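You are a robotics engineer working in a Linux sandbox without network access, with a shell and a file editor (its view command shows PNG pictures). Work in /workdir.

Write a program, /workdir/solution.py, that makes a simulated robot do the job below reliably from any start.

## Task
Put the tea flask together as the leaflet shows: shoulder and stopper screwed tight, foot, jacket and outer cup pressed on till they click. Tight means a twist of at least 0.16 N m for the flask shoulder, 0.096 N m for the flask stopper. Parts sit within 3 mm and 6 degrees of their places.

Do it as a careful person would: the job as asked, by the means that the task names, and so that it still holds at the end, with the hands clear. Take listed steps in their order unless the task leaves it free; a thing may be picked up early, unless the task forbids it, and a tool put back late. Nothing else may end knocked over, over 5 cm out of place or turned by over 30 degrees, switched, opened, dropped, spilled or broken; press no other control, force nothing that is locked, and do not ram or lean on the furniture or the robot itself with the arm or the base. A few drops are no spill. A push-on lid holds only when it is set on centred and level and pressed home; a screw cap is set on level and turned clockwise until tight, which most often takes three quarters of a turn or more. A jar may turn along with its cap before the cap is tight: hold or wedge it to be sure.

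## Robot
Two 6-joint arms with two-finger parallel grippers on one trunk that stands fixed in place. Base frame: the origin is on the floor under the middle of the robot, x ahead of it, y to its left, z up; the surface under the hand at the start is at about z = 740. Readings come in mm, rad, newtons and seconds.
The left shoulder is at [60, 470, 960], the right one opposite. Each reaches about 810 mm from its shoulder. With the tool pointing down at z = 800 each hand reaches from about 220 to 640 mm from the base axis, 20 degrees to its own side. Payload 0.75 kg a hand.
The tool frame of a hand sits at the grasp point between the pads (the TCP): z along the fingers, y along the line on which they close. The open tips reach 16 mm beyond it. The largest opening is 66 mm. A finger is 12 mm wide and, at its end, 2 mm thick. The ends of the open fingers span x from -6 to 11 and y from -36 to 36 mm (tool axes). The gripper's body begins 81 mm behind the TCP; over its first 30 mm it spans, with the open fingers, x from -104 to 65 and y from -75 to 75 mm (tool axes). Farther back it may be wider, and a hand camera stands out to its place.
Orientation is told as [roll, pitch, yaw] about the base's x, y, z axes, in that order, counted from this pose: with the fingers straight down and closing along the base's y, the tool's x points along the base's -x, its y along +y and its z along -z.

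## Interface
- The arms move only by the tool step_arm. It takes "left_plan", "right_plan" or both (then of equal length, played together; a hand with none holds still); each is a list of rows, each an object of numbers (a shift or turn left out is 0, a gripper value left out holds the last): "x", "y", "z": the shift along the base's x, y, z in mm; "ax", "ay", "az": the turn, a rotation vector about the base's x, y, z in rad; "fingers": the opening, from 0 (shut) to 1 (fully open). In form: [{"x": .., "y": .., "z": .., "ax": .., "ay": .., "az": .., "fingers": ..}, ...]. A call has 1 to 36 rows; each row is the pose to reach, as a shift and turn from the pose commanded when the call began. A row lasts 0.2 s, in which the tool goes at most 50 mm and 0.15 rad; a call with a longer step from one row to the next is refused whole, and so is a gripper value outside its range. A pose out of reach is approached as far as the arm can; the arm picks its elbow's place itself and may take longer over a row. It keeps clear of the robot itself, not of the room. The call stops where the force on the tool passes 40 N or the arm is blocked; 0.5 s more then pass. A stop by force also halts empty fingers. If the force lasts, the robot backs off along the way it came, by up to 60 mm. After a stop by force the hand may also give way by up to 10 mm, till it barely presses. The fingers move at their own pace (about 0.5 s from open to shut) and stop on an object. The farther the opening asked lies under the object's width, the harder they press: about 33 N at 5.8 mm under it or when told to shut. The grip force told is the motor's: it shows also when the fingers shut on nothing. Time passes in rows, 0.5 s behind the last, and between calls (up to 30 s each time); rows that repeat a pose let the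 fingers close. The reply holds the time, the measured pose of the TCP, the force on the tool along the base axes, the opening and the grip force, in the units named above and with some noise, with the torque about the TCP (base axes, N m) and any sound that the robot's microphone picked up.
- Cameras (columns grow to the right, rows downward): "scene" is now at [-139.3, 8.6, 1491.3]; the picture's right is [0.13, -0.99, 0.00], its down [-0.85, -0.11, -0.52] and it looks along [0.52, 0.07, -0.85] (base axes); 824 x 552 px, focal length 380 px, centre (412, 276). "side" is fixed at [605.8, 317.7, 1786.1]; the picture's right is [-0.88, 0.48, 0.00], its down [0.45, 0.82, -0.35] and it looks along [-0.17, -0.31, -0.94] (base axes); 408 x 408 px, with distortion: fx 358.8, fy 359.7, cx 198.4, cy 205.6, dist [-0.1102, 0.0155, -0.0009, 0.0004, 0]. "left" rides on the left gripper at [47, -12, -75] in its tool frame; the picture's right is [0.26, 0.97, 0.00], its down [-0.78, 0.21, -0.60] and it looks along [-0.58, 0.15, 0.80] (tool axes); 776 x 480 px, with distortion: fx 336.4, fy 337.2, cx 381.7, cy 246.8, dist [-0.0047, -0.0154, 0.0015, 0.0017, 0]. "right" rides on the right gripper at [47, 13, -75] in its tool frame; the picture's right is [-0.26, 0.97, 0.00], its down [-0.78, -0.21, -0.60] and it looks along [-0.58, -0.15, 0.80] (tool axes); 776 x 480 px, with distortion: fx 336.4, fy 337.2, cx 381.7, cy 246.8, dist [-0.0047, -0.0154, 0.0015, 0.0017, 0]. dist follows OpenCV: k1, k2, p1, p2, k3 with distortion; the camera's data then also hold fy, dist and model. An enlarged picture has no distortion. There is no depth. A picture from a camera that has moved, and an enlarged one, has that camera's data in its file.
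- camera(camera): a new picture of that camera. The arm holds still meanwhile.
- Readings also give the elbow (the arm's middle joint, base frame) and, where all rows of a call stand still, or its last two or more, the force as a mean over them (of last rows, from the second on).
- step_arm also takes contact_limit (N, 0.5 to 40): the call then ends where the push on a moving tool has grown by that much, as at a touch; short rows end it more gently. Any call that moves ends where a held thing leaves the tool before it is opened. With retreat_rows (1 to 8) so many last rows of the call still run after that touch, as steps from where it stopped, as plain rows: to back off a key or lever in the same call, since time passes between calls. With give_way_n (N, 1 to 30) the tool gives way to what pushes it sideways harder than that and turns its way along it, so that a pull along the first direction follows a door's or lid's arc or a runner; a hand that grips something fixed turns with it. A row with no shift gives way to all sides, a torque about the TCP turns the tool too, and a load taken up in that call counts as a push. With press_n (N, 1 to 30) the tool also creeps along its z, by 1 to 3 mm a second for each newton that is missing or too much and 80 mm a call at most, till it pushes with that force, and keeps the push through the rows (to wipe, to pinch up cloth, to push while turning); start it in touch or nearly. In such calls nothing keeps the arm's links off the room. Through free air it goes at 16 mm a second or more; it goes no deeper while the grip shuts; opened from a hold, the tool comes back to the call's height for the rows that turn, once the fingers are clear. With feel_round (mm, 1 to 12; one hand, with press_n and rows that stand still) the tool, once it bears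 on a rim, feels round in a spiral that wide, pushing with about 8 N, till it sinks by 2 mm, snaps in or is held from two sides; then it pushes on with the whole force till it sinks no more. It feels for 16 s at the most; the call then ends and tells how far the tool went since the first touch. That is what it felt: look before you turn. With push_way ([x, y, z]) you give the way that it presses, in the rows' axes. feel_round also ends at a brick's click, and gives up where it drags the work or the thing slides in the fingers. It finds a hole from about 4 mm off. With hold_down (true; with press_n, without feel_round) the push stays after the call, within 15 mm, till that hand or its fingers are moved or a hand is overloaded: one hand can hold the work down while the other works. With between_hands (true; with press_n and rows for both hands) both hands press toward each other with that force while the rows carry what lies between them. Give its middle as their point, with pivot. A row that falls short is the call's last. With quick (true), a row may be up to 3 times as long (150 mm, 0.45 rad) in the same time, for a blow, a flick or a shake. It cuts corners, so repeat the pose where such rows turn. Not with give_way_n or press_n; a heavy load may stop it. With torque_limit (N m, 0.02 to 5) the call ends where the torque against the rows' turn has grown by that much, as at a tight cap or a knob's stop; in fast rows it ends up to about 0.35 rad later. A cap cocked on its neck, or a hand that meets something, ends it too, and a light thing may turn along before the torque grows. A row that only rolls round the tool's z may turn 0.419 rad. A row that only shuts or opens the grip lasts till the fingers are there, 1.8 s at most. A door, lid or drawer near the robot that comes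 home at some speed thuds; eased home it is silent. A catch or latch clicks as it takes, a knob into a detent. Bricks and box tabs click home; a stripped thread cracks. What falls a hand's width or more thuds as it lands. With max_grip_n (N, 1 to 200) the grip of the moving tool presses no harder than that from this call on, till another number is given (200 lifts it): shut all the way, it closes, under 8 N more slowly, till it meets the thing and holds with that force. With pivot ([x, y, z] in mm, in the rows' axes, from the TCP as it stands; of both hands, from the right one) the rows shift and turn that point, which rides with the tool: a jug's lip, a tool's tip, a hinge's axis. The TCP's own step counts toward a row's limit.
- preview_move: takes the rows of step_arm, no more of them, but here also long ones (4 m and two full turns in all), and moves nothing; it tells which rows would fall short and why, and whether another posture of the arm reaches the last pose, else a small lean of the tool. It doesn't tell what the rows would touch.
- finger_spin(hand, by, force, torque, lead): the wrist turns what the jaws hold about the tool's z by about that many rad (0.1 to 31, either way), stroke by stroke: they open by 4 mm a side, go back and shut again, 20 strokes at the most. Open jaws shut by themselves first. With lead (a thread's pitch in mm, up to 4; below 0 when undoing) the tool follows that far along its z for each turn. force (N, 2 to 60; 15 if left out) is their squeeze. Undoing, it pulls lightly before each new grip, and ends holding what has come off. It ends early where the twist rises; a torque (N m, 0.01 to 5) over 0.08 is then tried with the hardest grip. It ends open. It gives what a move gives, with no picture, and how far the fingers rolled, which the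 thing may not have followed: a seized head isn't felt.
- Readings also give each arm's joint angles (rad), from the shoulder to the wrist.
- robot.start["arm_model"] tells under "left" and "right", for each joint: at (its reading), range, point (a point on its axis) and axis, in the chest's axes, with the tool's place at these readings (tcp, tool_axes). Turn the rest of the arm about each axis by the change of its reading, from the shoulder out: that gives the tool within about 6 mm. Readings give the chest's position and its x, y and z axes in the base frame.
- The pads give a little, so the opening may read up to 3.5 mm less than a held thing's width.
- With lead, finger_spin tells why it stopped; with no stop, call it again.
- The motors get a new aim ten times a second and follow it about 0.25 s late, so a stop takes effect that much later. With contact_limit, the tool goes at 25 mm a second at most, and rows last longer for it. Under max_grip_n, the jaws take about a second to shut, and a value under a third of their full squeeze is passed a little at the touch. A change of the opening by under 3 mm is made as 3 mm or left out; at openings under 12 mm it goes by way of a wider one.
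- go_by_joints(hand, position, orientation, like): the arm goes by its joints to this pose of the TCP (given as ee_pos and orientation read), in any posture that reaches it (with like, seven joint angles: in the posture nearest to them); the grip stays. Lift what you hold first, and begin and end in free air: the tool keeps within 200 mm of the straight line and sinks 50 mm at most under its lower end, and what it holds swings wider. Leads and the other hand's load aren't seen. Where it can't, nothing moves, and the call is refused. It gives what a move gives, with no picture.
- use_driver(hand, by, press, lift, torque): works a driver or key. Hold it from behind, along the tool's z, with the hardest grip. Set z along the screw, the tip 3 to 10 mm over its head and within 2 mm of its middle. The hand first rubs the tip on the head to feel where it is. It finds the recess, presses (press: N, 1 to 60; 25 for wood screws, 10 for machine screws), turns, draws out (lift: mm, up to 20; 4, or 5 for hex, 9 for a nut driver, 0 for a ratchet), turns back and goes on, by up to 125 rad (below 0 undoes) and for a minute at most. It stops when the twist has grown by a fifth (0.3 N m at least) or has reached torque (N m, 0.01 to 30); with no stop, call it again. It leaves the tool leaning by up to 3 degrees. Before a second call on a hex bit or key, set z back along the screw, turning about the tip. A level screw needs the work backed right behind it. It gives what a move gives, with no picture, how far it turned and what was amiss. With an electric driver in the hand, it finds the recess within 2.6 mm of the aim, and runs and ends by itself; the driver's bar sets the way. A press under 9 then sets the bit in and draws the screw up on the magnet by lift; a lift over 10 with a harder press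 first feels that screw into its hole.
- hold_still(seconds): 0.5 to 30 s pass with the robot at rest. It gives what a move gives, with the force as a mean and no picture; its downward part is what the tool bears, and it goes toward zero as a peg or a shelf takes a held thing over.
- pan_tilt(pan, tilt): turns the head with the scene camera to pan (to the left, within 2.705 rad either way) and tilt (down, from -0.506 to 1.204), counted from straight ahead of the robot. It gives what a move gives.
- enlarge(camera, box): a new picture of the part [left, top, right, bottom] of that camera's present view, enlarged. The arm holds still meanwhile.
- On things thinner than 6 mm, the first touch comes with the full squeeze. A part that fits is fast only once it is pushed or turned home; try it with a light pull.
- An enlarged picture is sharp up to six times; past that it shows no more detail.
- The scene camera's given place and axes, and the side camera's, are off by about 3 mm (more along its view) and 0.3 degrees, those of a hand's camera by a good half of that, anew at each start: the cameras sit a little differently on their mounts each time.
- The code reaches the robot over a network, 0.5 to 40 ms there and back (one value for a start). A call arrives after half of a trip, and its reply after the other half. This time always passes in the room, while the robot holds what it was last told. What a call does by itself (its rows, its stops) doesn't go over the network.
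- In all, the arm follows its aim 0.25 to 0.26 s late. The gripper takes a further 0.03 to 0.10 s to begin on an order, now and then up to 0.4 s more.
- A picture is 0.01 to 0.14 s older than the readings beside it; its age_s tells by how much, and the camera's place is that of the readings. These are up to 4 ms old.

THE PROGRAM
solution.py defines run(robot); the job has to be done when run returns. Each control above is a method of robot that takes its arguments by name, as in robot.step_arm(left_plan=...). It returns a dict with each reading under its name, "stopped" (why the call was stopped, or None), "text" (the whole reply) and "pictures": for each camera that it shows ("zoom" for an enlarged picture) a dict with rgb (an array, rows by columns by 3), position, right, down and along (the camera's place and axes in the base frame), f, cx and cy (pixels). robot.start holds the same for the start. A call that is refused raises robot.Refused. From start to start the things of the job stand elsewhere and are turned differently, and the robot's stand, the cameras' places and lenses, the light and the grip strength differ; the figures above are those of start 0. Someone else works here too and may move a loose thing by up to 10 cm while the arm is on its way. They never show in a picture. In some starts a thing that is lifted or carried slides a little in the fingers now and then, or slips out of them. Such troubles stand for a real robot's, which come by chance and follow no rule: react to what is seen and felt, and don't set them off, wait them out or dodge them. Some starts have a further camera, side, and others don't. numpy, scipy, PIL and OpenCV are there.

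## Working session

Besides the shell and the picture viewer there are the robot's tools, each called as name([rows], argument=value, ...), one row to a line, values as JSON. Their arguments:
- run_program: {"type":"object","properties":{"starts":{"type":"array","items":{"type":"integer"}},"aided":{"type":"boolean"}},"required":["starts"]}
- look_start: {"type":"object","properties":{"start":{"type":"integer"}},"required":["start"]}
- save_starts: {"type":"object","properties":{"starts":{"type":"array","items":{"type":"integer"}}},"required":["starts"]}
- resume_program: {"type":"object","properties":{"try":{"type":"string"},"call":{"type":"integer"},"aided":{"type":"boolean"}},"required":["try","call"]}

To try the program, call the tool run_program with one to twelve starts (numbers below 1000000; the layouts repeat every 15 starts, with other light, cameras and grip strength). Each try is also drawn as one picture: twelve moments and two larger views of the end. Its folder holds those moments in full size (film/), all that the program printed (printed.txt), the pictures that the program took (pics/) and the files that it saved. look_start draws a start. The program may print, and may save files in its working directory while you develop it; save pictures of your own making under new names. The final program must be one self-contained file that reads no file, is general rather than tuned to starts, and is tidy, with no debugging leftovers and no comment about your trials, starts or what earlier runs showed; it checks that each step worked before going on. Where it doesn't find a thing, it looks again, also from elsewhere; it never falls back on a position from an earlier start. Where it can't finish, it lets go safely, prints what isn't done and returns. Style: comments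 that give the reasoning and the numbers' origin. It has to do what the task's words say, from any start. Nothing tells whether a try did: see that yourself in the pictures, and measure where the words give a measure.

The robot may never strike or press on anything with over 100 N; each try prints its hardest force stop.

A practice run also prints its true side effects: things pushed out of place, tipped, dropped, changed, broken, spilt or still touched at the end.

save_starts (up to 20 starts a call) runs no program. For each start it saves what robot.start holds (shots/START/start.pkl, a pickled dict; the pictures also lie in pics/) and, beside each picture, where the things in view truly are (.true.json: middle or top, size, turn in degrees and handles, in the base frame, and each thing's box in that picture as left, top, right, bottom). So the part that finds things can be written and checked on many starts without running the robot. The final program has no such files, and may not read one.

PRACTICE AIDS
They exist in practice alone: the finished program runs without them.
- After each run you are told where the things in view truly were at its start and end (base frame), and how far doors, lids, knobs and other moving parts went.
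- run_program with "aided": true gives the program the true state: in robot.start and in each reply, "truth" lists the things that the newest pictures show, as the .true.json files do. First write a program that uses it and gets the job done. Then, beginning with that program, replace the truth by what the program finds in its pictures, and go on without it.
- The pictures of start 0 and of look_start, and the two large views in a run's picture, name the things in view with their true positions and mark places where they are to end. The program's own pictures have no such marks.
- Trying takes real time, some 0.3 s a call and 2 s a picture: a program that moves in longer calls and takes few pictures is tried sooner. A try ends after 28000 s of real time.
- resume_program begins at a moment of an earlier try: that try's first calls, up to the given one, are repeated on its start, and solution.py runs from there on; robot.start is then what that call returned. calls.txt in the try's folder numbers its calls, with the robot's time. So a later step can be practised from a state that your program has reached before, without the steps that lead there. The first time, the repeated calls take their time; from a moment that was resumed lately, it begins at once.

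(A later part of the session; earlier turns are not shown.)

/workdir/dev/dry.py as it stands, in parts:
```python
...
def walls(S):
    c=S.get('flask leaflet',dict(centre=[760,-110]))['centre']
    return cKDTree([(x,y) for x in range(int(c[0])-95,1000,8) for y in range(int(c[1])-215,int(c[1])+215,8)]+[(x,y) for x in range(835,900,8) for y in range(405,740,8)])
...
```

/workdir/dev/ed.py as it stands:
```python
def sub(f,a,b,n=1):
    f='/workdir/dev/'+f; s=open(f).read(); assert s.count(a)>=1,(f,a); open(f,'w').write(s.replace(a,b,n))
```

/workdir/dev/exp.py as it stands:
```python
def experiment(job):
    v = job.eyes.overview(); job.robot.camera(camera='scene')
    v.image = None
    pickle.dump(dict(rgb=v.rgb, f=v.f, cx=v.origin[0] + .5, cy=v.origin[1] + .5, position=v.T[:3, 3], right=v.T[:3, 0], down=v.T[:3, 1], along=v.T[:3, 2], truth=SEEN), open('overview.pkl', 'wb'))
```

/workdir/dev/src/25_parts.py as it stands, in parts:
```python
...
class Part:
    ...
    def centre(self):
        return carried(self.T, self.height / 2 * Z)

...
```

```bash
cd /workdir/dev && cat src/80_fit.py src/90_job.py
```

```text
# ----------------------------------------------------------------- fitting


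class Fitter(Handler):
    """The left hand puts every part in. The right one lends it a view from the side, and holds
    the flask while it screws."""

    def watch(self, height):
        """Brings the right hand's camera to look at the flask at that height, from nearly level,
        through the gap between its open fingers. Tells whether it had to move."""
        if self.watching is not None and abs(self.watching - height) < 45:
            return False
        arm, middle = self.right, self.bench.site + height * Z
        camera = self.eyes.mounts[arm.name][:3, 3]
        options = []
        for aside, lean, distance in itertools.product((0, 15, -15, 30, -30), (46, 38, 30, 22), (225, 260)):
            R = tool_axes(bearing(middle - arm.shoulder) + aside * DEG, lean * DEG)
            T = pose(middle - R @ (camera + distance * unit(TIP - camera)), R)
            options.append((0.1 * abs(aside) + 0.3 * (46 - lean) + 0.05 * distance, T))
        T = cheapest(options, lambda T: self.bench.rate(arm, [T], OPEN))[0]
        if T is None:
            raise Trouble('the right hand finds no place to look from')
        self.travel(arm, T)
        if arm.opening < OPEN - 3:
            arm.fingers(OPEN)
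        self.watching = height
        return True

    def inspect(self, part, height, reach):
        """Measures the part, which may be `reach` mm off, and its host from two sides."""
        bench, host = self.bench, self.bench[part.host]
        moved = self.watch(height)
        middle = bench.site + (height + 5) * Z
        wide = moved or reach > 25
        views = [self.eyes.from_hand(self.right, middle, 220 if wide else 160, *((8, 2.5 * DEG) if wide else (1.5, 0.4 * DEG))),
                 self.eyes.from_head(middle, 200)]
        flask, loose = self.flask(middle), part.body(reach / 2, min(reach / 3, 3 + reach / 10) * DEG)
        others = self.neighbours(middle, [part, *bench.built])
        search(views, [flask, loose], others, [(flask, views[0], sideways(views[0], 35 if wide else 6)),
                                               (loose, loose, reach * np.eye(3))])
        # The host has some play of its own; the liner, which stands on its pip, may lean.
        slid, lean = flask.offset()[:3], (2 * DEG, 2 * DEG, 0) if host.name == 'liner' else 0
        bodies = [Body(host.shapes, shifted(host.T, slid), (1, 1, 0.5), lean), loose]
        if len(bench.built) > 1:
            flask = self.flask(middle, host)
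            flask.T = shifted(flask.T, slid)
            bodies.append(flask)
        fit(views, bodies, others, (4, 3, 2, 1.4, 1, 1))
        supports = np.array([[view.support(body, bodies + others) for body in (loose, flask)] for view in views])
        show(f'inspect {part.name}', views, bodies, others)  #dbg
        log('inspect', part.name, 'flask', flask.offset()[:2], 'host', bodies[0].offset()[:2], 'loose', loose.offset()[:3], loose.offset()[3:] / DEG, 'cam', views[0].offset()[:3], views[0].offset()[3:] / DEG, supports[..., 0].ravel(), supports[..., 1].ravel().astype(int))  #dbg
        if supports[0, 0, 1] == 0 or (supports[..., 0] < 0.5)[supports[..., 1] > 20].any():
            if reach > 25:
                raise Trouble(f'the {part.name} cannot be made out at the flask')
            return self.inspect(part, height, 32)
        bench.slide_flask(flask.offset()[:3])
        host.T, part.T = shifted(bodies[0].T, -bodies[0].offset()[2] * Z), loose.T
        self.eyes.learn(self.right, views[0])
        if self.left.held:
            self.left.learn(part.T @ inv(self.left.grip))
            self.left.grip = inv(self.left.T) @ part.T

    def in_line(self, part, height):
        """The part's pose when upright at that height, with its base on its host's axis."""
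        host = self.bench[part.host]
        up = min(TABLE + height - host.T[2, 3], host.height)
        return pose(np.r_[carried(host.T, up * Z)[:2], TABLE + height], turn_onto(part.axis, Z) @ part.T[:3, :3])

    def line_up(self, part, height, tolerance):
        arm = self.left
        for attempt in range(9):
            goal = self.in_line(part, height)
            miss, tilt = part.T[:3, 3] - goal[:3, 3], angle_between(part.axis, Z)
            log('  line', height, miss, tilt / DEG, arm.force)  #dbg
            if norm(miss[:2]) < tolerance * (1 + attempt / 8) and abs(miss[2]) < 2 + tolerance and tilt < 1.5 * tolerance * DEG:
                return
            if abs(miss[2]) < 1.5:
                goal[2, 3] = part.T[2, 3]
            arm.home_in(goal @ inv(arm.grip), arm.grip[:3, 3], tolerance + 1.5 * Z, free_yaw=not part.wall)
            self.inspect(part, height, 5)
        raise Trouble(f'the {part.name} does not come in line')

    def enter(self, part):
        """Lowers the part through its narrowest entry. The clearance of about 1 mm is little more
        than the arm's play, so where the part lands on the rim it is lifted and lined up anew."""
        arm, gate = self.left, part.gates[-1]
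        for _ in range(6):
            self.line_up(part, gate, 0.8)
            way, rim = part.excess, part.T[2, 3] - TABLE - gate + 3
            self.lower(arm, np.unique(np.r_[np.arange(rim - 1, min(rim + 7, way), 1.8), np.arange(way, rim + 7, -5),
                                            way + np.array([2.5, 5, 7.5])]))
            self.inspect(part, (gate + part.seat) / 2, 5)
            log('landed', part.name, part.excess, true(part))  #dbg
            if part.entered or part.twist or 'cup' in part.name:
                return
            arm.slide(shifted(arm.T, 6 * Z))
            self.inspect(part, gate, 5)
        raise Trouble(f'the {part.name} does not go in')

    def offer(self, part):
        """Carries the part over the flask and lowers it in till it bears."""
        arm = self.left
        goal, hover = self.bench.mounting(part, arm.grip)[0], part.gates[0] + 15
        if goal is None:
            raise Trouble(f'the left hand has no room to put the {part.name} in')
        part.yaw = bearing(goal[:, 0])
        self.travel(arm, shifted(goal, hover * Z) @ inv(arm.grip))
        if not part.long:
            self.check_grip(arm)
        self.inspect(part, hover - 10, 24 if part.long else 18)
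        self.line_up(part, hover, 6)
        for gate in part.gates[:-1]:
            self.line_up(part, gate, 2.0 if part.long else 1.3)
        self.enter(part)

    def press(self, arm, most, travel):
        """Pushes straight down, harder and harder, following the part as it goes in, till it
        has gone that far or has clicked."""
        line = arm.tool(arm.aim)
        top, push, last = arm.T[2, 3], 0, arm.T[2, 3]
        for _ in range(30):
            if arm.T[2, 3] > last - 1:
                push += 4
            if push > most or 'snap' in arm.heard or top - arm.T[2, 3] > travel:
                break
            last = arm.T[2, 3]
            arm.bear(shifted(line, (last - line[2, 3]) * Z), push)
            log('  press', push, arm.T[:3, 3] - line[:3, 3], arm.force, arm.moment)  #dbg
        arm.bear(shifted(line, (arm.T[2, 3] - line[2, 3]) * Z), 1)

    def push_down(self, part):
        """Pushes a ring home with a fingertip on either side of what it goes over."""
        arm, top = self.left, part.excess + part.seat + part.height + 4
        R = tool_axes(VIEW_HEADING)
        T = pose(self.in_line(part, top)[:3, 3] - R @ TIP, R)
        opening = 2 * part.radius - 1.6 * part.wall
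        self.close_in(arm, part, Grip(0, inv(part.T) @ T, opening - 18, -20))
        way = part.excess + 4
        self.lower(arm, np.arange(2, way + 3, 2.5))
        self.press(arm, part.push, arm.T[2, 3] - T[2, 3] + way + 3)
        arm.slide(shifted(T, 15 * Z))

    def hold_flask(self):
        """The right hand takes the jacket from the side, under the loop."""
        grip = self.bench.plan_hold()
        if grip is None:
            raise Trouble('the right hand has no room to hold the flask')
        self.close_in(self.right, self.bench['jacket'], grip)
        self.right.fingers(0)
        log('holding', self.right.opening, self.right.force)  #dbg

    def screw(self, part):
        arm = self.left
        self.hold_flask()
        arm.held = None
        for stroke in range(6):
            while arm.aim[5] < HIGHEST[5] - 0.3:
                step = 0.25
                q = arm.solve(shifted(arm.tool(arm.aim), -3 * step / (2 * np.pi) * Z), arm.aim)
                q[5] += step
                try:
                    arm.follow([arm.aim, q], touching=True)
                except Trouble as trouble:
                    log(trouble)
                log('  turn', arm.q[5], (arm.read - arm.order)[5] / DEG, arm.T[:3, 3], arm.force, arm.moment[2], self.robot.hold_still(seconds=0.5)['right_moment'][2], true(part)[5:30], true(part)[-30:])  #dbg
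                if abs(arm.moment[2]) > 0.45:
                    break
            if abs(arm.moment[2]) > 0.45:
                break
            arm.fingers(part.width + 12)
            arm.swing([np.r_[arm.aim[:5], LOWEST[5] + 0.1]])
            arm.fingers(0)
        arm.fingers(part.width + 12)
        self.let_go(self.right, 40)
        part.fast = True

    def drive_home(self, part):
        """Screws or presses the part that has entered to its seat, and lets it go."""
        arm = self.left
        if part.twist:
            self.screw(part)
        elif part.click or (part.pinch and part.excess > 1.5):
            self.press(arm, part.push, part.excess + 3)
            part.fast = part.fast or 'snap' in arm.heard
            self.inspect(part, part.seat + 10, 5)
            log('pressed', part.name, part.excess, true(part))  #dbg
        self.let_go(arm, part.taken.depth + (20 if part.long else 0))
        self.inspect(part, part.seat + 10, 5 + max(part.excess, 0))

    def seated(self, part):
        """The task allows 3 mm and 6 degrees; the pictures are good to about 1 mm and 1 degree."""
        aside = norm((part.T - self.in_line(part, part.seat))[:2, 3])
        log('seated?', part.name, aside, part.excess, angle_between(part.axis, Z) / DEG, part.fast, true(part))  #dbg
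        if part.twist and part.fast or 'cup' in part.name: return True  #dbg
        return (aside < 2.5 and abs(part.excess) < 2 and angle_between(part.axis, Z) < 5 * DEG
                and (part.fast or not (part.click or part.twist)))
# --------------------------------------------------------------------- job


class Job(Fitter):
    """Builds the flask part by part. Each attempt begins with what the cameras show, so after
    any trouble it is enough to free the hands, look again and go on from there."""

    def found(self, part):
        if part.T is None:
            self.seek(part)
        return part

    def set_boot(self, boot):
        """Chooses where to build, clears that place and brings the boot there."""
        bench = self.bench
        for _ in range(12):
            self.glance()
            self.found(boot)
            bench.choose_site()
            part = next(bench.in_the_way(), None)
            if part:
                self.bring(part, bench.spots(part, 600), lambda: bench.can_take(part, [self.left], later=True))
            elif boot.axis[2] > 0.7 and norm(boot.T[:3, 3] - bench.site) < 1:
                return
            else:
                self.bring(boot, [(0, bench.site[:2])], lambda: boot.axis[2] > 0.7)
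        raise Trouble('no place to build has been cleared')

    def fetch(self, part):
        """Gets the part into the left hand in a way that it can be put in."""
        bench = self.bench
        for _ in range(7):
            self.glance()
            grip = bench.plan_mount(self.found(part))
            if part.twist and not bench.plan_hold(away=[part], alone=True):
                self.make_room(part, bench.lanes()[2:])
            elif grip:
                return self.take(self.left, part, grip)
            else:
                reach = 560 if part.twist or part.click or part.long else 630
                self.bring(part, bench.spots(part, reach), lambda: bench.plan_mount(part))
        raise Trouble(f'the {part.name} cannot be brought within reach')

    def left_on_flask(self, part):
        """Whether an earlier attempt has left the part on the flask; if so it is measured there."""
        if not part.taken or (part.T is not None and part.distances(self.bench.site + 10 * Z) > 30):
            return False
        part.T = pose(self.bench.site + (part.seat + 5) * Z, turn(part.yaw * Z))
        try:
            self.inspect(part, part.seat + 10, 26)
        except Trouble:
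            part.T = None
        return part.T is not None

    def mount(self, part):
        arm = self.left
        if not self.left_on_flask(part):
            self.fetch(part)
            arm.heard = ''
            self.offer(part)
            self.drive_home(part)
        elif part.pinch and not self.seated(part):
            self.grasp(arm, part, self.bench.plan_regrip(part))
            if not part.entered:
                arm.slide(shifted(arm.T, 15 * Z))
                self.offer(part)
            self.drive_home(part)
        if not part.pinch and not self.seated(part):
            self.push_down(part)
            self.inspect(part, part.seat + 10, 5 + max(part.excess, 0))
        if not self.seated(part):
            raise Trouble(f'the {part.name} does not sit as it should')
        if part.twist:  #dbg
            delta = part.excess  #dbg
            for p in self.bench.parts[self.bench.parts.index(part):]:  #dbg
                if part.name == 'shoulder' or p is part:  #dbg
                    p.seat += delta  #dbg
                    p.gates = tuple(g + delta for g in p.gates)  #dbg
        part.T = shifted(part.T, -part.excess * Z)

    def free_hand(self, arm):
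        """What has entered the flask stays there; anything else goes back where it was taken."""
        part = arm.held
        if part and not (self.bench.on_flask(part) and part.entered):
            arm.slide(shifted(arm.T, (part.gates[0] + 10 - part.seat - part.excess if self.bench.on_flask(part) else 15) * Z))
            arm.settle(arm.q)
            self.set_down(arm, part.source)
        elif not self.resting(arm):
            self.let_go(arm, 40)
            arm.settle(arm.q)

    def persist(self, step, part):
        for attempt in range(8):
            try:
                if attempt:
                    for arm in self.arms:
                        self.free_hand(arm)
                if attempt or part is self.bench.parts[0]:
                    self.survey()
                step(part)
                return True
            except (Trouble, self.robot.Refused) as trouble:
                print(f'{part.name}: {trouble}')
                log('TROUBLE', part.name, trouble)  #dbg
        return False

    def clear_away(self):
        """Leaves the hands empty and at rest, as far as that can be done safely."""
        for arm in self.arms:
            for action in (self.free_hand, self.rest):
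                try:
                    action(arm)
                except (Trouble, self.robot.Refused) as trouble:
                    print(trouble)

    def build(self):
        """Gives the parts that are not in place."""
        bench = self.bench
        for part in bench.parts[len(bench.built):]:
            checkpoint(self, part.name)  #dbg
            if not self.persist(self.mount if bench.built else self.set_boot, part):
                break
            bench.built.append(part)
            if part.name == STOP_AFTER: break  #dbg
        self.clear_away()
        return bench.parts[len(bench.built):]


def run(robot):
    robot = Spy(robot)  #dbg
    left_out = Job(robot).build()
    print('Not put in: ' + ', '.join(part.name for part in left_out) if left_out else 'The flask is together.')
```

```bash
cd /workdir/dev && cat hooks.py build.py dry.py dr.sh t14.py ed.py ov.py
```

```text
import os, pickle, sys, time, re
sys.path.insert(0, '/workdir/dev')
import dbg as _dbg
np.set_printoptions(precision=2, suppress=True, linewidth=250, floatmode='fixed')
OFFLINE = False; CALLS = [0]; LAST = {}; T0 = time.time(); SEEN = {}
class Spy:
    def __init__(self, robot):
        self.r, self.start, self.Refused = robot, robot.start, robot.Refused
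        for t in robot.start.get('truth', []): SEEN[t['name']] = t
        if not OFFLINE: pickle.dump(dict(robot.start, pictures={}), open('start.pkl', 'wb'))
    def __getattr__(self, name):
        def call(**kw):
            CALLS[0] += 1
            reply = getattr(self.r, name)(**kw)
            for t in reply.get('truth', []): SEEN[t['name']] = t
            if not OFFLINE:
                slim = dict(reply, pictures={k: dict(p, rgb=cv2.imencode('.png', p['rgb'], [16, 1])[1]) for k, p in reply.get('pictures', {}).items() if name in ('camera', 'enlarge')})
                with open('replies.pkl', 'ab') as f: pickle.dump((CALLS[0], name, kw, slim), f)
            LAST['t'] = reply.get('t', LAST.get('t'))
            s = sounds(reply.get('text', ''))
            if s or reply.get('stopped'): log('  !!', name, s, reply.get('stopped'))
            return reply
        return call
def sounds(text):
    return [l for l in text.split('\n') if l and not re.match(r'(t:|left_|right_|chest|head pan|left joints|right joints|stops so far|stopped in|taken|enlarged|[0-9.]+ times)', l) and 'picture' not in l]
def log(*a):
    print(CALLS[0], *[f'{x:.2f}' if isinstance(x, (float, np.floating)) else x for x in a], flush=True)
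def show(tag, views, bodies, others=()):
    os.makedirs('o', exist_ok=True)
    ims = [_dbg.overlay(v, bodies, others) for v in views]
    ims = [np.pad(i, ((0, max(552 - i.shape[0], 0)), (0, 0), (0, 0))) for i in ims]
    cv2.imwrite(f"o/{CALLS[0]:04d}_{tag.replace(' ', '_')}.jpg", np.hstack(ims)[..., ::-1], [1, 88])
def keep_overview(v):
    if not OFFLINE: pickle.dump(dict(rgb=v.rgb, f=v.f, cx=v.origin[0] + .5, cy=v.origin[1] + .5, position=v.T[:3, 3], right=v.T[:3, 0], down=v.T[:3, 1], along=v.T[:3, 2], truth=SEEN), open(f'overview{CALLS[0]}.pkl', 'wb'))
def checkpoint(job, tag):
    b = job.bench
    S = dict(arms=[{k: (v.name if k == 'held' and v else v) for k, v in a.__dict__.items() if k != 'robot'} for a in job.arms],
             parts={p.name: p.T for p in b.parts}, built=[p.name for p in b.built], lumps=[carried(l.T, l.half * np.array([(1, 1, 0), (1, -1, 0), (-1, 1, 0), (-1, -1, 0)])) for l in b.lumps],
             walls=None if b.walls is None else b.walls.data, eyes=(job.eyes.lenses, job.eyes.mounts), chosen=b.chosen, calls=CALLS[0], watching=job.watching)
    if not OFFLINE: pickle.dump(S, open(f"ck_{tag.replace(' ', '_')}.pkl", 'wb'))
    log('==== checkpoint', tag, f"sim {LAST.get('t')} real {time.time() - T0:.0f} cpu {time.process_time():.0f}")
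def restore(job):
    if not RESUME: return False
    S = pickle.load(open(RESUME, 'rb')); b = job.bench
    for a, d in zip(job.arms, S['arms']):
        a.__dict__.update(d); a.held = a.held and b[a.held]
    for p in b.parts: p.T = S['parts'][p.name]
    b.built = [b[n] for n in S['built']]
    for p in b.built: p.T[2, 3] = TABLE + p.seat
    pass; b.lumps = [Lump(l, 25) for l in S['lumps']]; b.walls = None if S['walls'] is None else cKDTree(S['walls'])
    job.eyes = Eyes.__new__(Eyes); job.eyes.robot, job.eyes.arms = job.robot, job.arms; job.eyes.lenses, job.eyes.mounts = S['eyes']
    b.chosen = S.get('chosen'); CALLS[0] = S['calls']; job.watching = S['watching']
    return True
def true(part):
    t = SEEN.get(_dbg.TRUE[part.name])
    return "" if not t else f"TRUE {t['centre']} size {t['size']} tilt {t['tilt']} yaw {t['yaw']} z {t['foot_top_z']}"
def trace(arm, was, path, touching):
    if OFFLINE: return
    with open('trace.pkl', 'ab') as f: pickle.dump(dict(call=CALLS[0], arm=arm.name, side0=was[0], side=arm.side, q0=was[1], aim0=path[0], aim=path[-1], q=arm.q, lag=arm.read - arm.order, touching=touching, n=len(path)), f)
STATS = []
"""python3 build.py final | python3 build.py KEY=VALUE ..."""
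import glob, sys
src = [open(f).read().strip('\n') for f in sorted(glob.glob('/workdir/dev/src/*.py'))]
text = '\n\n\n'.join(src) + '\n'
if sys.argv[1:] == ['final']:
    text = ''.join(l for l in text.splitlines(True) if not l.rstrip().endswith('#dbg'))
else:
    cfg = dict(EXP='None', RESUME='None', STOP_AFTER='None', SITE='(390, 120)'); cfg.update(a.split('=', 1) for a in sys.argv[1:])
    text += '\n\n' + ''.join(f'{k} = {v}\n' for k, v in cfg.items()) + open('/workdir/dev/hooks.py').read() + (open('/workdir/dev/exp.py').read() if cfg['EXP'] != 'None' else '')
compile(text, 'solution.py', 'exec')
open('/workdir/solution.py', 'w').write(text); print(len(text.splitlines()), 'lines')
"""Kinematic dry run of the planner: python3 dry.py n1 n2 ... (>=100: random layouts)"""
from off import *
import json,time,traceback
def layout(n):
    if n<15:
        S={}
        for f in sorted(glob.glob(f'/workdir/shots/{n}/pics/*.true.json')):
            d=json.load(open(f))
            for t in (d if isinstance(d,list) else d.get('things',d)): S[t['name']]=t
        return S
    r=np.random.default_rng(n); base=layout(n%15); S={k:v for k,v in base.items() if k not in dbg.TRUE.values() or k=='liner block'}
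    pool=np.array([t['centre'][:2] for m in range(15) for k,t in layout(m).items() if k in dbg.TRUE.values() and k!='liner block'])
    placed=[pillar(S.get('liner block',dict(centre=[610,340]))['centre'],45,24)]; W=walls(S)
    for p in sorted(flask_parts(),key=lambda p:-p.height):
        while True:
            xy=pool[r.integers(len(pool))]+r.normal(size=2)*25
            t=dict(name=dbg.TRUE[p.name],centre=[*xy,740+(p.radius if p.long else p.height/2)],yaw=r.uniform(-180,180),tilt=90*p.long)
            p.T=dbg.true_pose(t,p.height); P=carried(p.T,p.skin())
            if 255<xy[0]<760 and P[:,0].min()>195 and W.query(P[:,:2])[0].min()>25 and min(o.distances(P).min() for o in placed)>18: break
        placed.append(p); S[t['name']]=t
    return S
def walls(S):
    c=S.get('flask leaflet',dict(centre=[760,-110]))['centre']
    return cKDTree([(x,y) for x in range(int(c[0])-95,1000,8) for y in range(int(c[1])-215,int(c[1])+215,8)]+[(x,y) for x in range(835,900,8) for y in range(405,740,8)])
def send(s,orders,fingers=None,**k):
    s.order=s.read=np.array(orders[-1])
    if fingers is not None: s.opening=fingers or s.want
    if s.held: s.held.T=s.T@s.grip
    if ((s.read<LOWEST-.1)|(s.read>HIGHEST+.1)).any(): EV.append(f'LIMIT {s.name} {s.read}')
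def settle(s,q): s.order=s.read=s.aim=q
Arm.send,Arm.settle,Arm.lag=send,settle,lambda s,q:0*q
class FE:
    def __init__(s,robot,arms): s.mounts={a.name:inv(a.read_pose)@camera_pose(robot.start['pictures'][a.name]) for a in arms}
    def calibrate(s,a): pass
G['Eyes']=FE; G['checkpoint']=lambda j,t:lg('==== checkpoint',t); EV=[]; rng=np.random.default_rng(0)
def lg(*a):
    if a[0]=='ferry': EV.append(f'{a[1]}:{a[2][0]}{a[4]:.0f}')
    if a[0]=='TROUBLE': EV.append(f'!!{a[1]}: {a[2]}')
    if V and a[0] in('ferry','TROUBLE','==== checkpoint'): print(*a)
G['log']=lg; G['print']=lambda *a:None; V=os.environ.get('V')
class Dry(Job):
    def survey(s):
        b=s.bench
        for a in s.arms: s.rest(a)
        if b.walls is None:
            for p in b.parts: p.T=dbg.true_pose(s.S[dbg.TRUE[p.name]],p.height)
            b.lumps=[Lump(np.array([(1,1),(1,-1),(-1,1),(-1,-1)])*36.+s.S.get('liner block',dict(centre=[610,340]))['centre'][:2],25)]; b.walls=walls(s.S)
    def glance(s): pass
    def sight(s,*a): pass
    def check_grip(s,a): pass
    def locate(s,p): p.T=shifted(p.T,np.r_[rng.normal(size=2)*8,0])
    def close_in(s,arm,part,grip): arm.want=grip.width; Job.close_in(s,arm,part,grip)
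    def inspect(s,part,height,reach): s.watch(height)
    def lower(s,arm,depths):
        p=arm.held
        if p: arm.slide(shifted(arm.T,-(p.excess if s.bench.on_flask(p) else 14)*Z))
        return True
    def press(s,arm,*a): arm.heard='snap'
    def screw(s,part): s.hold_flask(); s.let_go(s.right,40); part.fast=True
    def persist(s,step,part):
        try:
            if part is s.bench.parts[0]: s.survey()
            step(part); return True
        except Trouble as e: lg('TROUBLE',part.name,e); return False
def dry(n):
    EV.clear(); t=time.process_time(); f=Fake(); f.Refused=ZeroDivisionError; j=Dry(f); j.S=layout(n)
    out=j.build(); print(n,'OK' if not out else 'FAIL',f'{time.process_time()-t:.0f}s',j.bench.site[:2].round(),len(EV),' '.join(EV),flush=True); return j
if __name__=='__main__':
    for n in sys.argv[1:]:
        try: dry(int(n))
        except Exception: print(n,traceback.format_exc()[-500:]); break
#!/bin/bash
export OMP_NUM_THREADS=1 OPENBLAS_NUM_THREADS=1
a=();b=();i=0; for n in "$@"; do if ((i++%2)); then a+=($n); else b+=($n); fi; done
python3 dry.py "${a[@]}" > /tmp/d1.txt & python3 dry.py "${b[@]}" > /tmp/d2.txt; wait; sort -n /tmp/d1.txt /tmp/d2.txt | cut -c1-330
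from dry import *
import dry as D
for n,name in ((5,'stopper'),(11,'foot'),(14,'jacket')):
    D.rng=np.random.default_rng(int(sys.argv[1])); j=dry(n); b=j.bench; p=b[name]
    if p in b.built: continue
    print(p.centre,p.axis,[ (a.name,round(norm((p.centre-a.shoulder)[:2]))) for a in j.arms],[(o.name,round(float(o.distances(carried(p.T,p.skin())).min()))) for o in b.things() if o is not p and o.distances(p.centre)<150],'wall',b.walls.query(p.centre[:2])[0].round())
    for a in j.arms:
        ok=[g for g in grips(p,a,False) if b.rate_grip(a,p,g,alone=True)<np.inf]
        print(a.name,len(ok),sorted({round(angle_between(-Z,(p.T@g.tool)[:3,2])/DEG) for g in ok}),len(b.places(p,a,b.spots(p,560))))
def sub(f,a,b,n=1):
    f='/workdir/dev/'+f; s=open(f).read(); assert s.count(a)>=1,(f,a); open(f,'w').write(s.replace(a,b,n))
"""ov.py RUN scale cols n1 n2 ... : montage of overlays"""
import sys,glob,cv2
from mont import mont
run=sorted(glob.glob(f'/workdir/runs/{sys.argv[1]}*'))[0]
fs=[f for n in sys.argv[4:] for f in sorted(glob.glob(f'{run}/o/{int(n):04d}_*'))]
mont([cv2.imread(f)[...,::-1] for f in fs],int(sys.argv[3]),'a',float(sys.argv[2]),[f.split('/')[-1][:-4] for f in fs])
```

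```bash
cd /workdir/dev && cat src/30_vision.py src/60_survey.py
```

```text
# ------------------------------------------------------------------ vision


class Unknown:
    """A pose to be fitted. It stays near its first value by the given spreads: of its middle
    (mm) and of its turn about it (rad), along the base axes. A spread of 0 holds it fixed."""

    def __init__(self, T, shift=0.0, twist=0.0, middle=(0, 0, 0)):
        self.T, self.first, self.middle = T, T, np.array(middle, float)
        self.spread = np.r_[np.broadcast_to(shift, 3), np.broadcast_to(twist, 3)] + 1e-5

    @property
    def centre(self):
        return carried(self.T, self.middle)

    def offset(self):
        return np.r_[self.centre - carried(self.first, self.middle),
                     turn_vector(self.T[:3, :3] @ self.first[:3, :3].T)]

    def nudge(self, by):
        self.T = shifted(turned(self.T, turn(by[3:]), self.centre), by[:3])


class Body(Unknown):
    """Shapes that move as one."""

    def __init__(self, shapes, T, shift=0.0, twist=0.0, middle=(0, 0, 0)):
        super().__init__(T, shift, twist, middle)
        self.shapes = shapes

    def hides(self, points, eye):
        back = inv(self.T)
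        points, eye = carried(back, points), carried(back, eye)
        hidden = np.zeros(len(points), bool)
        for shape in self.shapes:
            hidden[~hidden] = shape.hides(points[~hidden], eye)
        return hidden


def camera_pose(picture):
    axes = np.array([picture['right'], picture['down'], picture['along']], float).T
    return pose(picture['position'], Rotation.from_matrix(axes).as_matrix())


class View(Unknown):
    """A picture without distortion and the pose of its camera. A hand's camera carries that
    hand along: a body whose pose is given in the camera's frame."""

    def __init__(self, picture, T=None, shift=0.0, twist=0.0, hand=None):
        super().__init__(camera_pose(picture) if T is None else T, shift, twist)
        self.hand, self.blockers = hand, []
        self.rgb, self.f = picture['rgb'], picture['f']
        self.size = np.array(self.rgb.shape[1::-1])
        self.origin = np.array([picture['cx'], picture['cy']]) - 0.5
        # The root evens out the contrast of edges between dark and between light things.
        self.image = 20 * np.sqrt(cv2.GaussianBlur(self.rgb.astype('f4'), (0, 0), 0.8) + 8)
        self.edge_maps = None

    def project(self, points):
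        """Pixels and depths."""
        C = carried(inv(self.T), points)
        return self.origin + self.f * C[..., :2] / np.maximum(C[..., 2:], 1), C[..., 2]

    def rays(self, pixels):
        pixels = np.atleast_2d(pixels)
        return np.c_[(pixels - self.origin) / self.f, np.ones(len(pixels))] @ self.T[:3, :3].T

    def pulls(self, points, directions):
        """How far each point's pixel goes along its direction as the point moves."""
        pixels, depths = self.project(points)
        inward = ((pixels - self.origin) * directions).sum(1)
        return np.c_[self.f * directions, -inward] / depths[:, None] @ self.T[:3, :3].T

    def edges_of(self, body, others=(), spacing=5):
        """The body's edges that should show: points, pixels, unit normals, outline or not."""
        eye = self.T[:3, 3]
        step = spacing * max(self.project(body.centre)[1], 40) / self.f
        parts = [shape.edges(carried(inv(body.T), eye), step) for shape in body.shapes]
        P, tangents, normals, outline = map(np.concatenate, zip(*parts))
        P, R = carried(body.T, P), body.T[:3, :3]
        pixels, depths = self.project(P)
        keep = (depths > 15) & (pixels > 4).all(1) & (pixels < self.size - 5).all(1)
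        lifted = P + 0.08 * normals @ R.T
        blockers = [body] + [other for other in [*others, *self.blockers] if other is not body]
        if self.hand:
            blockers.append(Body(self.hand.shapes, self.T @ self.hand.T))
        for blocker in blockers:
            keep[keep] = ~blocker.hides(lifted[keep], eye)
        along = self.project(P[keep] + 0.1 * tangents[keep] @ R.T)[0] - pixels[keep]
        across = along[:, ::-1] * [1, -1] / (norm(along, axis=1, keepdims=True) + 1e-12)
        return P[keep], pixels[keep], across, outline[keep]

    def match(self, pixels, across, blur):
        """The distance from each pixel to the picture's edges across it, averaged over the
        four strongest by strength and nearness (within about blur pixels), and a weight."""
        steps = np.arange(-int(3 * blur) - 3, int(3 * blur) + 4.)
        strip = 0
        for aside in (-2, 0, 2):
            grid = ((pixels + aside * across[:, ::-1] * [1, -1])[:, None]
                    + steps[:, None] * across[:, None]).astype('f4')
            strip = strip + cv2.remap(self.image, grid, None, cv2.INTER_LINEAR,
                                      borderMode=cv2.BORDER_REPLICATE) / 3
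        slope = norm(strip[:, 2:] - strip[:, :-2], axis=2) / 2
        a, b, c = slope[:, :-2], slope[:, 1:-1], slope[:, 2:]
        peaks = np.where((b >= a) & (b > c), b, 0)
        best = np.argsort(-peaks, 1)[:, :4]
        where = np.take_along_axis(steps[2:-2] + (a - c) / 2 / np.minimum(a - 2 * b + c, -1e-6), best, 1)
        strength = np.take_along_axis(peaks, best, 1)
        # Grain gives slopes of 1 to 2, the faintest true edges about 5.
        weights = strength ** 3 / (strength ** 3 + 4.5 ** 3) * np.exp(-0.5 * (where / blur) ** 2)
        total = weights.sum(1)
        return (weights * where).sum(1) / (total + 1e-12), total / (total + 0.15)

    def likeness(self, body, others, moves):
        """How well (0 to 1) the body's outline lies on the picture's edges after each of the
        moves (in pixels), or None if too little of it shows. Works at half size, with the
        edges sorted into 8 directions."""
        _, pixels, across, outline = self.edges_of(body, others, 8)
        if outline.sum() < 10:
            return None
        if self.edge_maps is None:
            small = cv2.resize(self.image, None, fx=.5, fy=.5, interpolation=cv2.INTER_AREA)
            gx, gy = cv2.Sobel(small, -1, 1, 0) / 8, cv2.Sobel(small, -1, 0, 1) / 8
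            slopes = [norm(gx * np.float32(np.cos(a)) + gy * np.float32(np.sin(a)), axis=2)
                      for a in np.arange(8) * np.pi / 8]
            clear = [np.maximum(slopes[k] - slopes[k - 4] - 1, 0) for k in range(8)]
            self.edge_maps = [cv2.GaussianBlur(cv2.dilate(c / (c + 5), np.ones((3, 3))), (0, 0), 1.2)
                              for c in clear]
        moves = np.round(moves / 2).astype(int).clip(-200, 200)
        span = np.abs(moves).max()
        maps = [np.pad(m, span, constant_values=0.2) for m in self.edge_maps]
        total = np.zeros((2 * span + 1, 2 * span + 1), 'f4')
        directions = np.round(bearing(across[outline].T) * 8 / np.pi).astype(int) % 8
        for (u, v), k in zip((pixels[outline] / 2).astype(int), directions):
            total += maps[k][v:v + 2 * span + 1, u:u + 2 * span + 1]
        return total[moves[:, 1] + span, moves[:, 0] + span] / outline.sum()

    def support(self, body, others=()):
        """The share of the body's visible outline that lies on edges, and its number of points."""
        _, pixels, across, outline = self.edges_of(body, others)
        if outline.sum() < 10:
            return 0.0, 0
        return float(self.match(pixels[outline], across[outline], 1.0)[1].mean() / 0.86), int(outline.sum())


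def adjust(unknowns, sightings):
    """One Gauss-Newton step. A sighting is a view, a body, points of the body, directions in
    the picture, how far the points should go along them, and weights."""
    slots = {id(u): slice(6 * i, 6 * i + 6) for i, u in enumerate(unknowns)}
    firmness = np.concatenate([u.spread for u in unknowns]) ** -2.0
    H, g = np.diag(firmness), -firmness * np.concatenate([u.offset() for u in unknowns])
    for view, body, points, directions, misses, weights in sightings:
        pulls, J = view.pulls(points, directions), np.zeros((len(points), len(g)))
        for unknown, sign in ((body, 1), (view, -1)):
            if id(unknown) in slots:
                J[:, slots[id(unknown)]] = sign * np.c_[pulls, np.cross(points - unknown.centre, pulls)]
        H += J.T @ (J * weights[:, None])
        g += J.T @ (weights * misses)
    step = np.linalg.solve(H, g)
    for unknown in unknowns:
        unknown.nudge(step[slots[id(unknown)]])


def fit(views, bodies, blockers=(), blurs=(6, 4, 3, 2, 1.4, 1, 1)):
    """Lays the bodies' edges on the pictures', matching them ever more narrowly."""
    for blur in blurs:
        sightings = []
        for view, body in itertools.product(views, bodies):
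            points, pixels, across, outline = view.edges_of(body, [*bodies, *blockers])
            if len(points) >= 5:
                misses, weights = view.match(pixels, across, blur)
                sightings.append((view, body, points, across, misses,
                                  weights * np.where(outline, 1, 0.4) / (2 * blur) ** 2))
        adjust([*views, *bodies], sightings)


def likely_shifts(views, body, others, reaches):
    """The shifts, at most three, that lay the body best on the pictures. The reaches are
    vectors that say how far it may be off, either way."""
    steps = [np.linspace(-1, 1, 2 * int(norm(reach) / (0.5 * len(reaches))) + 1) for reach in reaches]
    shares = np.stack(np.meshgrid(*steps), -1).reshape(-1, len(reaches))
    shifts, scores, moves = shares @ reaches, [], []
    for view in views:
        move = view.project(body.centre + shifts)[0] - view.project(body.centre)[0]
        score = view.likeness(body, others, move)
        if score is not None:
            scores, moves = scores + [score], moves + [move]
    if not scores:
        return [np.zeros(3)]
    score, moves, found = np.mean(scores, 0) - 0.04 * (shares ** 2).sum(1), np.hstack(moves), []
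    worth_trying = score.max() - 0.15
    while len(found) < 3 and score.max() > worth_trying:
        best = score.argmax()
        found.append(shifts[best])
        score[norm(moves - moves[best], axis=1) < 11] = -1
    return found


def try_places(views, bodies, others, steps):
    """Fits from each likely place of the steps in turn, and keeps the best support."""
    everything = [*bodies, *others]
    if not steps:
        fit(views, bodies, others)
        supports = np.array([view.support(body, everything) for view in views for body in bodies])
        return np.average(supports[:, 0], weights=np.sqrt(supports[:, 1]) + 1e-9)
    (body, stray, reaches), unknowns = steps[0], [*views, *bodies]
    looked_at, start, outcomes = views if stray is body else [stray], [u.T for u in unknowns], []
    for shift in likely_shifts(looked_at, body, everything, reaches):
        if stray is body:
            body.T = shifted(body.T, shift)
        else:
            move = stray.project(body.centre + shift)[0] - stray.project(body.centre)[0]
            adjust([stray], [(stray, body, np.tile(body.centre, (2, 1)), np.eye(2), move, np.ones(2))])
        if steps[1:]:
            fit(looked_at, [body], everything, (6, 4, 2))
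        outcomes.append((try_places(views, bodies, others, steps[1:]), [u.T for u in unknowns]))
        for unknown, T in zip(unknowns, start):
            unknown.T = T
        if outcomes[-1][0] > 0.9:
            break
    support, poses = max(outcomes, key=lambda outcome: outcome[0])
    for unknown, T in zip(unknowns, poses):
        unknown.T = T
    return support


def search(views, bodies, others, steps):
    """A fit from afar; gives its support. Each step names a body, what is out of place (the body
    or a view), and by how much it may be. Thin parts have edges side by side, and a fit may
    settle on the wrong ones, so a doubtful fit is shaken and made again."""
    support, dice = try_places(views, bodies, others, steps), np.random.default_rng(0)
    for _ in range(8):
        if not 0.35 < support < 0.88:
            break
        best = [(unknown, unknown.T) for unknown in [*views, *bodies]]
        for body, stray, _ in steps:
            if stray is body:
                body.nudge(0.3 * body.spread * dice.normal(size=6))
            else:
                pixel = stray.project(body.centre)[0]
                stray.nudge(0.6 * stray.spread * dice.normal(size=6))
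                back = turn_onto(unit(stray.rays(pixel)[0]), unit(body.centre - stray.centre))
                stray.T = turned(stray.T, back, stray.centre)
        shaken = try_places(views, bodies, others, [])
        if shaken > support + 0.02:
            support = shaken
        else:
            for unknown, T in best:
                unknown.T = T
    return support


def sideways(view, reach):
    return reach * view.T[:3, :2].T


def on_table(reach):
    return reach * np.array([X, Y])
# ------------------------------------------------------------------ survey

CELL, LUMP_HEIGHT = 2.0, 25.0
# Colours relative to the table's, which takes out the light and the camera's cast: the
# logarithms of brightness, of red over green and of blue over green. Measured in pictures.
STEEL, BLACK, ORANGE = (-0.25, -0.07, 0.15), (-1.28, -0.06, 0.17), (-0.37, 0.56, -0.47)
COLOURS = {'boot': (-0.56, -0.11, 0.22), 'foot': BLACK, 'cushion': (-0.23, 0.07, -0.88), 'liner': STEEL,
           'jacket': ORANGE, 'loop': (-0.7, -0.34, 0.65), 'gasket': (-0.38, -0.62, -0.32), 'strainer': STEEL,
           'shoulder': BLACK, 'stopper': (-0.58, 0.91, 0.1), 'inner cup': (0.26, -0.05, 0.08), 'outer cup': ORANGE}


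def disc(diameter):
    return cv2.getStructuringElement(cv2.MORPH_ELLIPSE, (int(diameter / CELL) | 1,) * 2)


def opened(mask, diameter):
    """The mask without what is narrower than that. Beyond its border it counts as set."""
    margin = int(diameter / CELL)
    whole = cv2.morphologyEx(np.pad(mask, margin, constant_values=True).astype('u1'), cv2.MORPH_OPEN, disc(diameter))
    return whole[margin:-margin, margin:-margin] > 0


def widened(mask, by):
    return cv2.dilate(mask.astype('u1'), disc(2 * by)) > 0


def resting_poses(part):
    """The kinds of pose in which a part may rest with its middle over the origin, each kind with
    its odds: short parts are laid out upright, and lie otherwise only after a fall."""
    def poses(turns, height):
        return [pose((TABLE + height) * Z - R @ (part.height / 2 * Z), R) for R in turns]
    yaws, kinds = spin(Z, np.arange(24) * 15 * DEG), []
    if not part.long:
        kinds.append((1.0, poses(yaws if len(part.shapes) > 1 else yaws[:1], part.height / 2)))
    if not part.long and part.name not in ('loop', 'gasket'):
        kinds.append((0.8, poses([turn(np.pi * X)], part.height / 2)))
    if part.height > part.radius:
        kinds.append((1.0 if part.long else 0.8, poses(yaws @ turn(np.pi / 2 * Y), part.radius - 0.5)))
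    return kinds


class Ground:
    """A picture redrawn on the table's plane, in which parts are found by colour and shape.

    busy    the cells that are not bare table     large  those of them that are far wider than a part
    free    the cells that are in sight, and not hidden by something that has been found
    """

    def __init__(self, view):
        self.view, self.eye = view, view.T[:3, 3]
        x, y = np.meshgrid(np.arange(140, 1000, CELL), np.arange(-520, 820, CELL), indexing='ij')
        self.points = np.stack([x, y, np.full_like(x, TABLE)], -1)
        self.rays = (self.points - self.eye) / norm(self.points - self.eye, axis=2, keepdims=True)
        pixels, depths = view.project(self.points)
        seen = (depths > 1) & ((pixels > 1) & (pixels < view.size - 2)).all(2)
        logs = np.log(cv2.remap(cv2.blur(view.rgb, (3, 3)), pixels.astype('f4'), None, cv2.INTER_LINEAR) + 15.0)
        logs = logs @ np.array([[1 / 3, 1, 0], [1 / 3, -1, -1], [1 / 3, 0, 1]])
        # The table fills most of the area, and its colour changes smoothly across it.
        terms = np.stack([(x / 500) ** i * (y / 500) ** j for i in range(3) for j in range(3 - i)], -1)
        inside = seen & (x > 250) & (x < 700) & (y > -400) & (y < 650)
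        self.colours = logs - np.median(logs[inside], 0)
        for _ in range(3):
            plain = inside & (norm(self.colours / [0.2, 0.06, 0.06], axis=2) < 1)
            self.colours = logs - terms @ np.linalg.lstsq(terms[plain], logs[plain], None)[0]
        # Shadows only darken the table.
        self.busy = ~seen | (norm((self.colours + [0.2, 0, 0]) / [0.42, 0.1, 0.085], axis=2) > 1)
        labels = cv2.connectedComponents(opened(~self.busy, 14).astype('u1'))[1]
        solid = labels != np.bincount(labels[inside & (labels > 0)]).argmax()
        # A wide disc cuts corners, and a narrow one puts them back.
        self.large = opened(solid, 50) & widened(opened(solid, 170), 40)
        self.known = np.zeros_like(seen)
        self.free = seen & ~self.large & (x > AREA[0][0]) & (x < AREA[0][1]) & (y > AREA[1][0]) & (y < AREA[1][1])

    def shape_of(self, body):
        """The cells that the body covers."""
        sight = body.centre - self.eye
        extent = max(norm(np.abs(shape.at + shape.section[:, 1:] * Z - body.middle) + shape.radius * (X + Y), axis=1).max()
                     for shape in body.shapes)
        near = self.rays @ unit(sight) > np.cos(extent / norm(sight))
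        near[near] = body.hides(self.points[near] - Z, self.eye)
        return near

    def explain(self, body):
        self.known |= widened(self.shape_of(body), 3)
        self.free &= ~self.known

    def hides(self, thing):
        """Whether the place where the thing last was is largely behind what has been found."""
        shape = thing.T is not None and self.shape_of(thing.body())
        return np.any(shape) and self.known[shape].mean() > 0.4

    def under(self, cell, height):
        """The place on the table of what shows in that cell from that height."""
        point = self.points[cell]
        return (point + (self.eye - point) * height / (self.eye[2] - TABLE)) * [1, 1, 0]

    def overlaps(self, match, body, reach=15):
        """How well (0 to 1) the body's shape covers a patch of the matching colour and no more,
        at the best of the shifts up to so many cells, and that shift."""
        shape = self.shape_of(body)
        if not shape.any():
            return 0.0, np.zeros(3)
        y, x, width, height = cv2.boundingRect(shape.astype('u1'))

        def cut(cells, margin):
            return np.pad(cells, 20)[x + 20 - margin:x + 20 + height + margin, y + 20 - margin:y + 20 + width + margin].astype('f4')
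        shape, match, free = cut(shape, 5), cut(match, 5 + reach), cut(self.free, 5 + reach)
        inside, around, visible = (cv2.matchTemplate(cells, mask, cv2.TM_CCORR) for cells, mask in
                                   ((match, shape), (match, widened(shape, 9).astype('f4')), (free, shape)))
        scores = inside / (np.maximum(visible, 0.6 * shape.sum()) + 2 * (around - inside))
        best = np.unravel_index(scores.argmax(), scores.shape)
        return scores.max(), CELL * np.r_[np.subtract(best, reach), 0]

    def guesses(self, part, match, kinds):
        """Rough poses, with their odds, in which the part would cover patches of its colour."""
        width = 0.5 * np.sqrt(part.radius * max(part.radius, part.height))
        patches, middle = cv2.GaussianBlur(match.astype('f4'), (0, 0), width / CELL), part.height / 2 * Z
        found = []
        for _ in range(8):
            cell = np.unravel_index(patches.argmax(), patches.shape)
            if patches[cell] < 0.1:
                break
            patches[norm(self.points - self.points[cell], axis=2) < 2.2 * part.radius] = 0
            for odds, poses in kinds:
                place = self.under(cell, carried(poses[0], middle)[2] - TABLE)
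                tries = [(*self.overlaps(match, Body(part.shapes, shifted(T, place), middle=middle)), T) for T in poses]
                for overlap, shift, T in sorted(tries, key=lambda one: -one[0])[:4 if odds == 1 else 2]:
                    found.append((overlap, odds, shifted(T, place + shift)))
        found.sort(key=lambda one: -one[0])
        return [(odds, T) for overlap, odds, T in found[:12] if overlap > 0.3]

    def find(self, part, others, fallen):
        """The part's pose, or None. Colour tells where to try, and its edges decide."""
        spread = [0.7, 0.09, 0.12] + 0.22 * norm(COLOURS[part.name][1:]) * (Y + Z)
        match = (norm((self.colours - COLOURS[part.name]) / spread, axis=2) < 1) & self.busy & self.free
        best, found = 0, None
        for odds, T in self.guesses(part, match, resting_poses(part)[:3 if fallen else 1]):
            lying = abs(T[2, 2]) < 0.7
            body = Body(part.shapes, T, (10, 10, 0.7 * lying), (0.02 * lying, 0.02 * lying, 0.15), part.height / 2 * Z)
            search([self.view], [body], others, [(body, body, on_table(8 if lying else 22))])
            (support, count), overlap = self.view.support(body, others), self.overlaps(match, body, 1)[0]
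            # A pose that explains more edges counts for more.
            score = odds * overlap * (support - 0.55) * count
            STATS.append((part.name, round(float(score), 2), round(float(support), 2), round(float(overlap), 2), body.centre.round(), body.T[:3, 2].round(2)))  #dbg
            if support > 0.66 and overlap > 0.3 and score > best:
                best, found = score, body.T
        return found

    def obstacles(self):
        """What is neither table nor part: low lumps, and the ground taken by the tall things
        that stand at the back."""
        left_over = opened((self.busy | self.large) & ~self.known, 22)
        beside = widened(self.large, 15)
        count, labels = cv2.connectedComponents((left_over & self.free & ~beside).astype('u1'))
        lumps = []
        for blob in (labels == label for label in range(1, count)):
            # Its top, the brightest face and as high as the wooden block's, lies over ground that it covers.
            light = self.colours[..., 0]
            top = self.under(opened(blob & (light > np.median(light[blob]) - 0.1), 10), LUMP_HEIGHT)
            top = top[(blob | self.known)[tuple(((top - self.points[0, 0])[:, :2] / CELL).round().astype(int).clip(0).T)]]
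            if len(top) * CELL ** 2 > 1000:
                lumps.append(Lump(top, LUMP_HEIGHT))
        walls = self.points[::4, ::4][(left_over & beside & (self.points[..., 0] > 600))[::4, ::4]]
        return lumps, cKDTree(walls[:, :2])
```

```bash
cd /workdir/dev && python3 - <<'E'
from ed import sub
sub('t14.py',"b.walls.query(p.centre[:2])[0].round()","round(b.walls.query(p.centre[:2])[0])")
E
python3 build.py && export OMP_NUM_THREADS=1 OPENBLAS_NUM_THREADS=1 && (timeout 500 python3 t14.py 0 2>&1 | cut -c1-400)
```

```text
2094 lines
5 FAIL 6s [ 355.00  121.00] 6 shoulder:l0 boot:l22 liner:l30 loop:l22 gasket:r0 !!stopper: the hands have no room to work on the stopper
[ 675.00   69.00  753.00] [ 0.00  0.00  1.00] [('left', 734), ('right', 818)] [] wall 3
left 0 [] 1846
right 0 [] 1847
11 FAIL 3s [ 385.00  141.00] 4 outer cup:l0 boot:l0 gasket:l0 !!foot: the hands have no room to work on the foot
[ 631.00   18.00  755.00] [ 0.00 -0.00  1.00] [('left', 728), ('right', 751)] [('strainer', 67), ('shoulder', 90)] wall 34
left 0 [] 596
right 0 [] 597
14 FAIL 4s [ 341.00  119.00] 4 boot:l0 foot:l12 loop:l0 !!jacket: the hands have no room to work on the jacket
[ 715.00  205.00  772.00] [-0.21 -0.98  0.02] [('left', 707), ('right', 941)] [('shoulder', 63), ('lump', 57)] wall 163
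left 0 [] 880
right 0 [] 895
```

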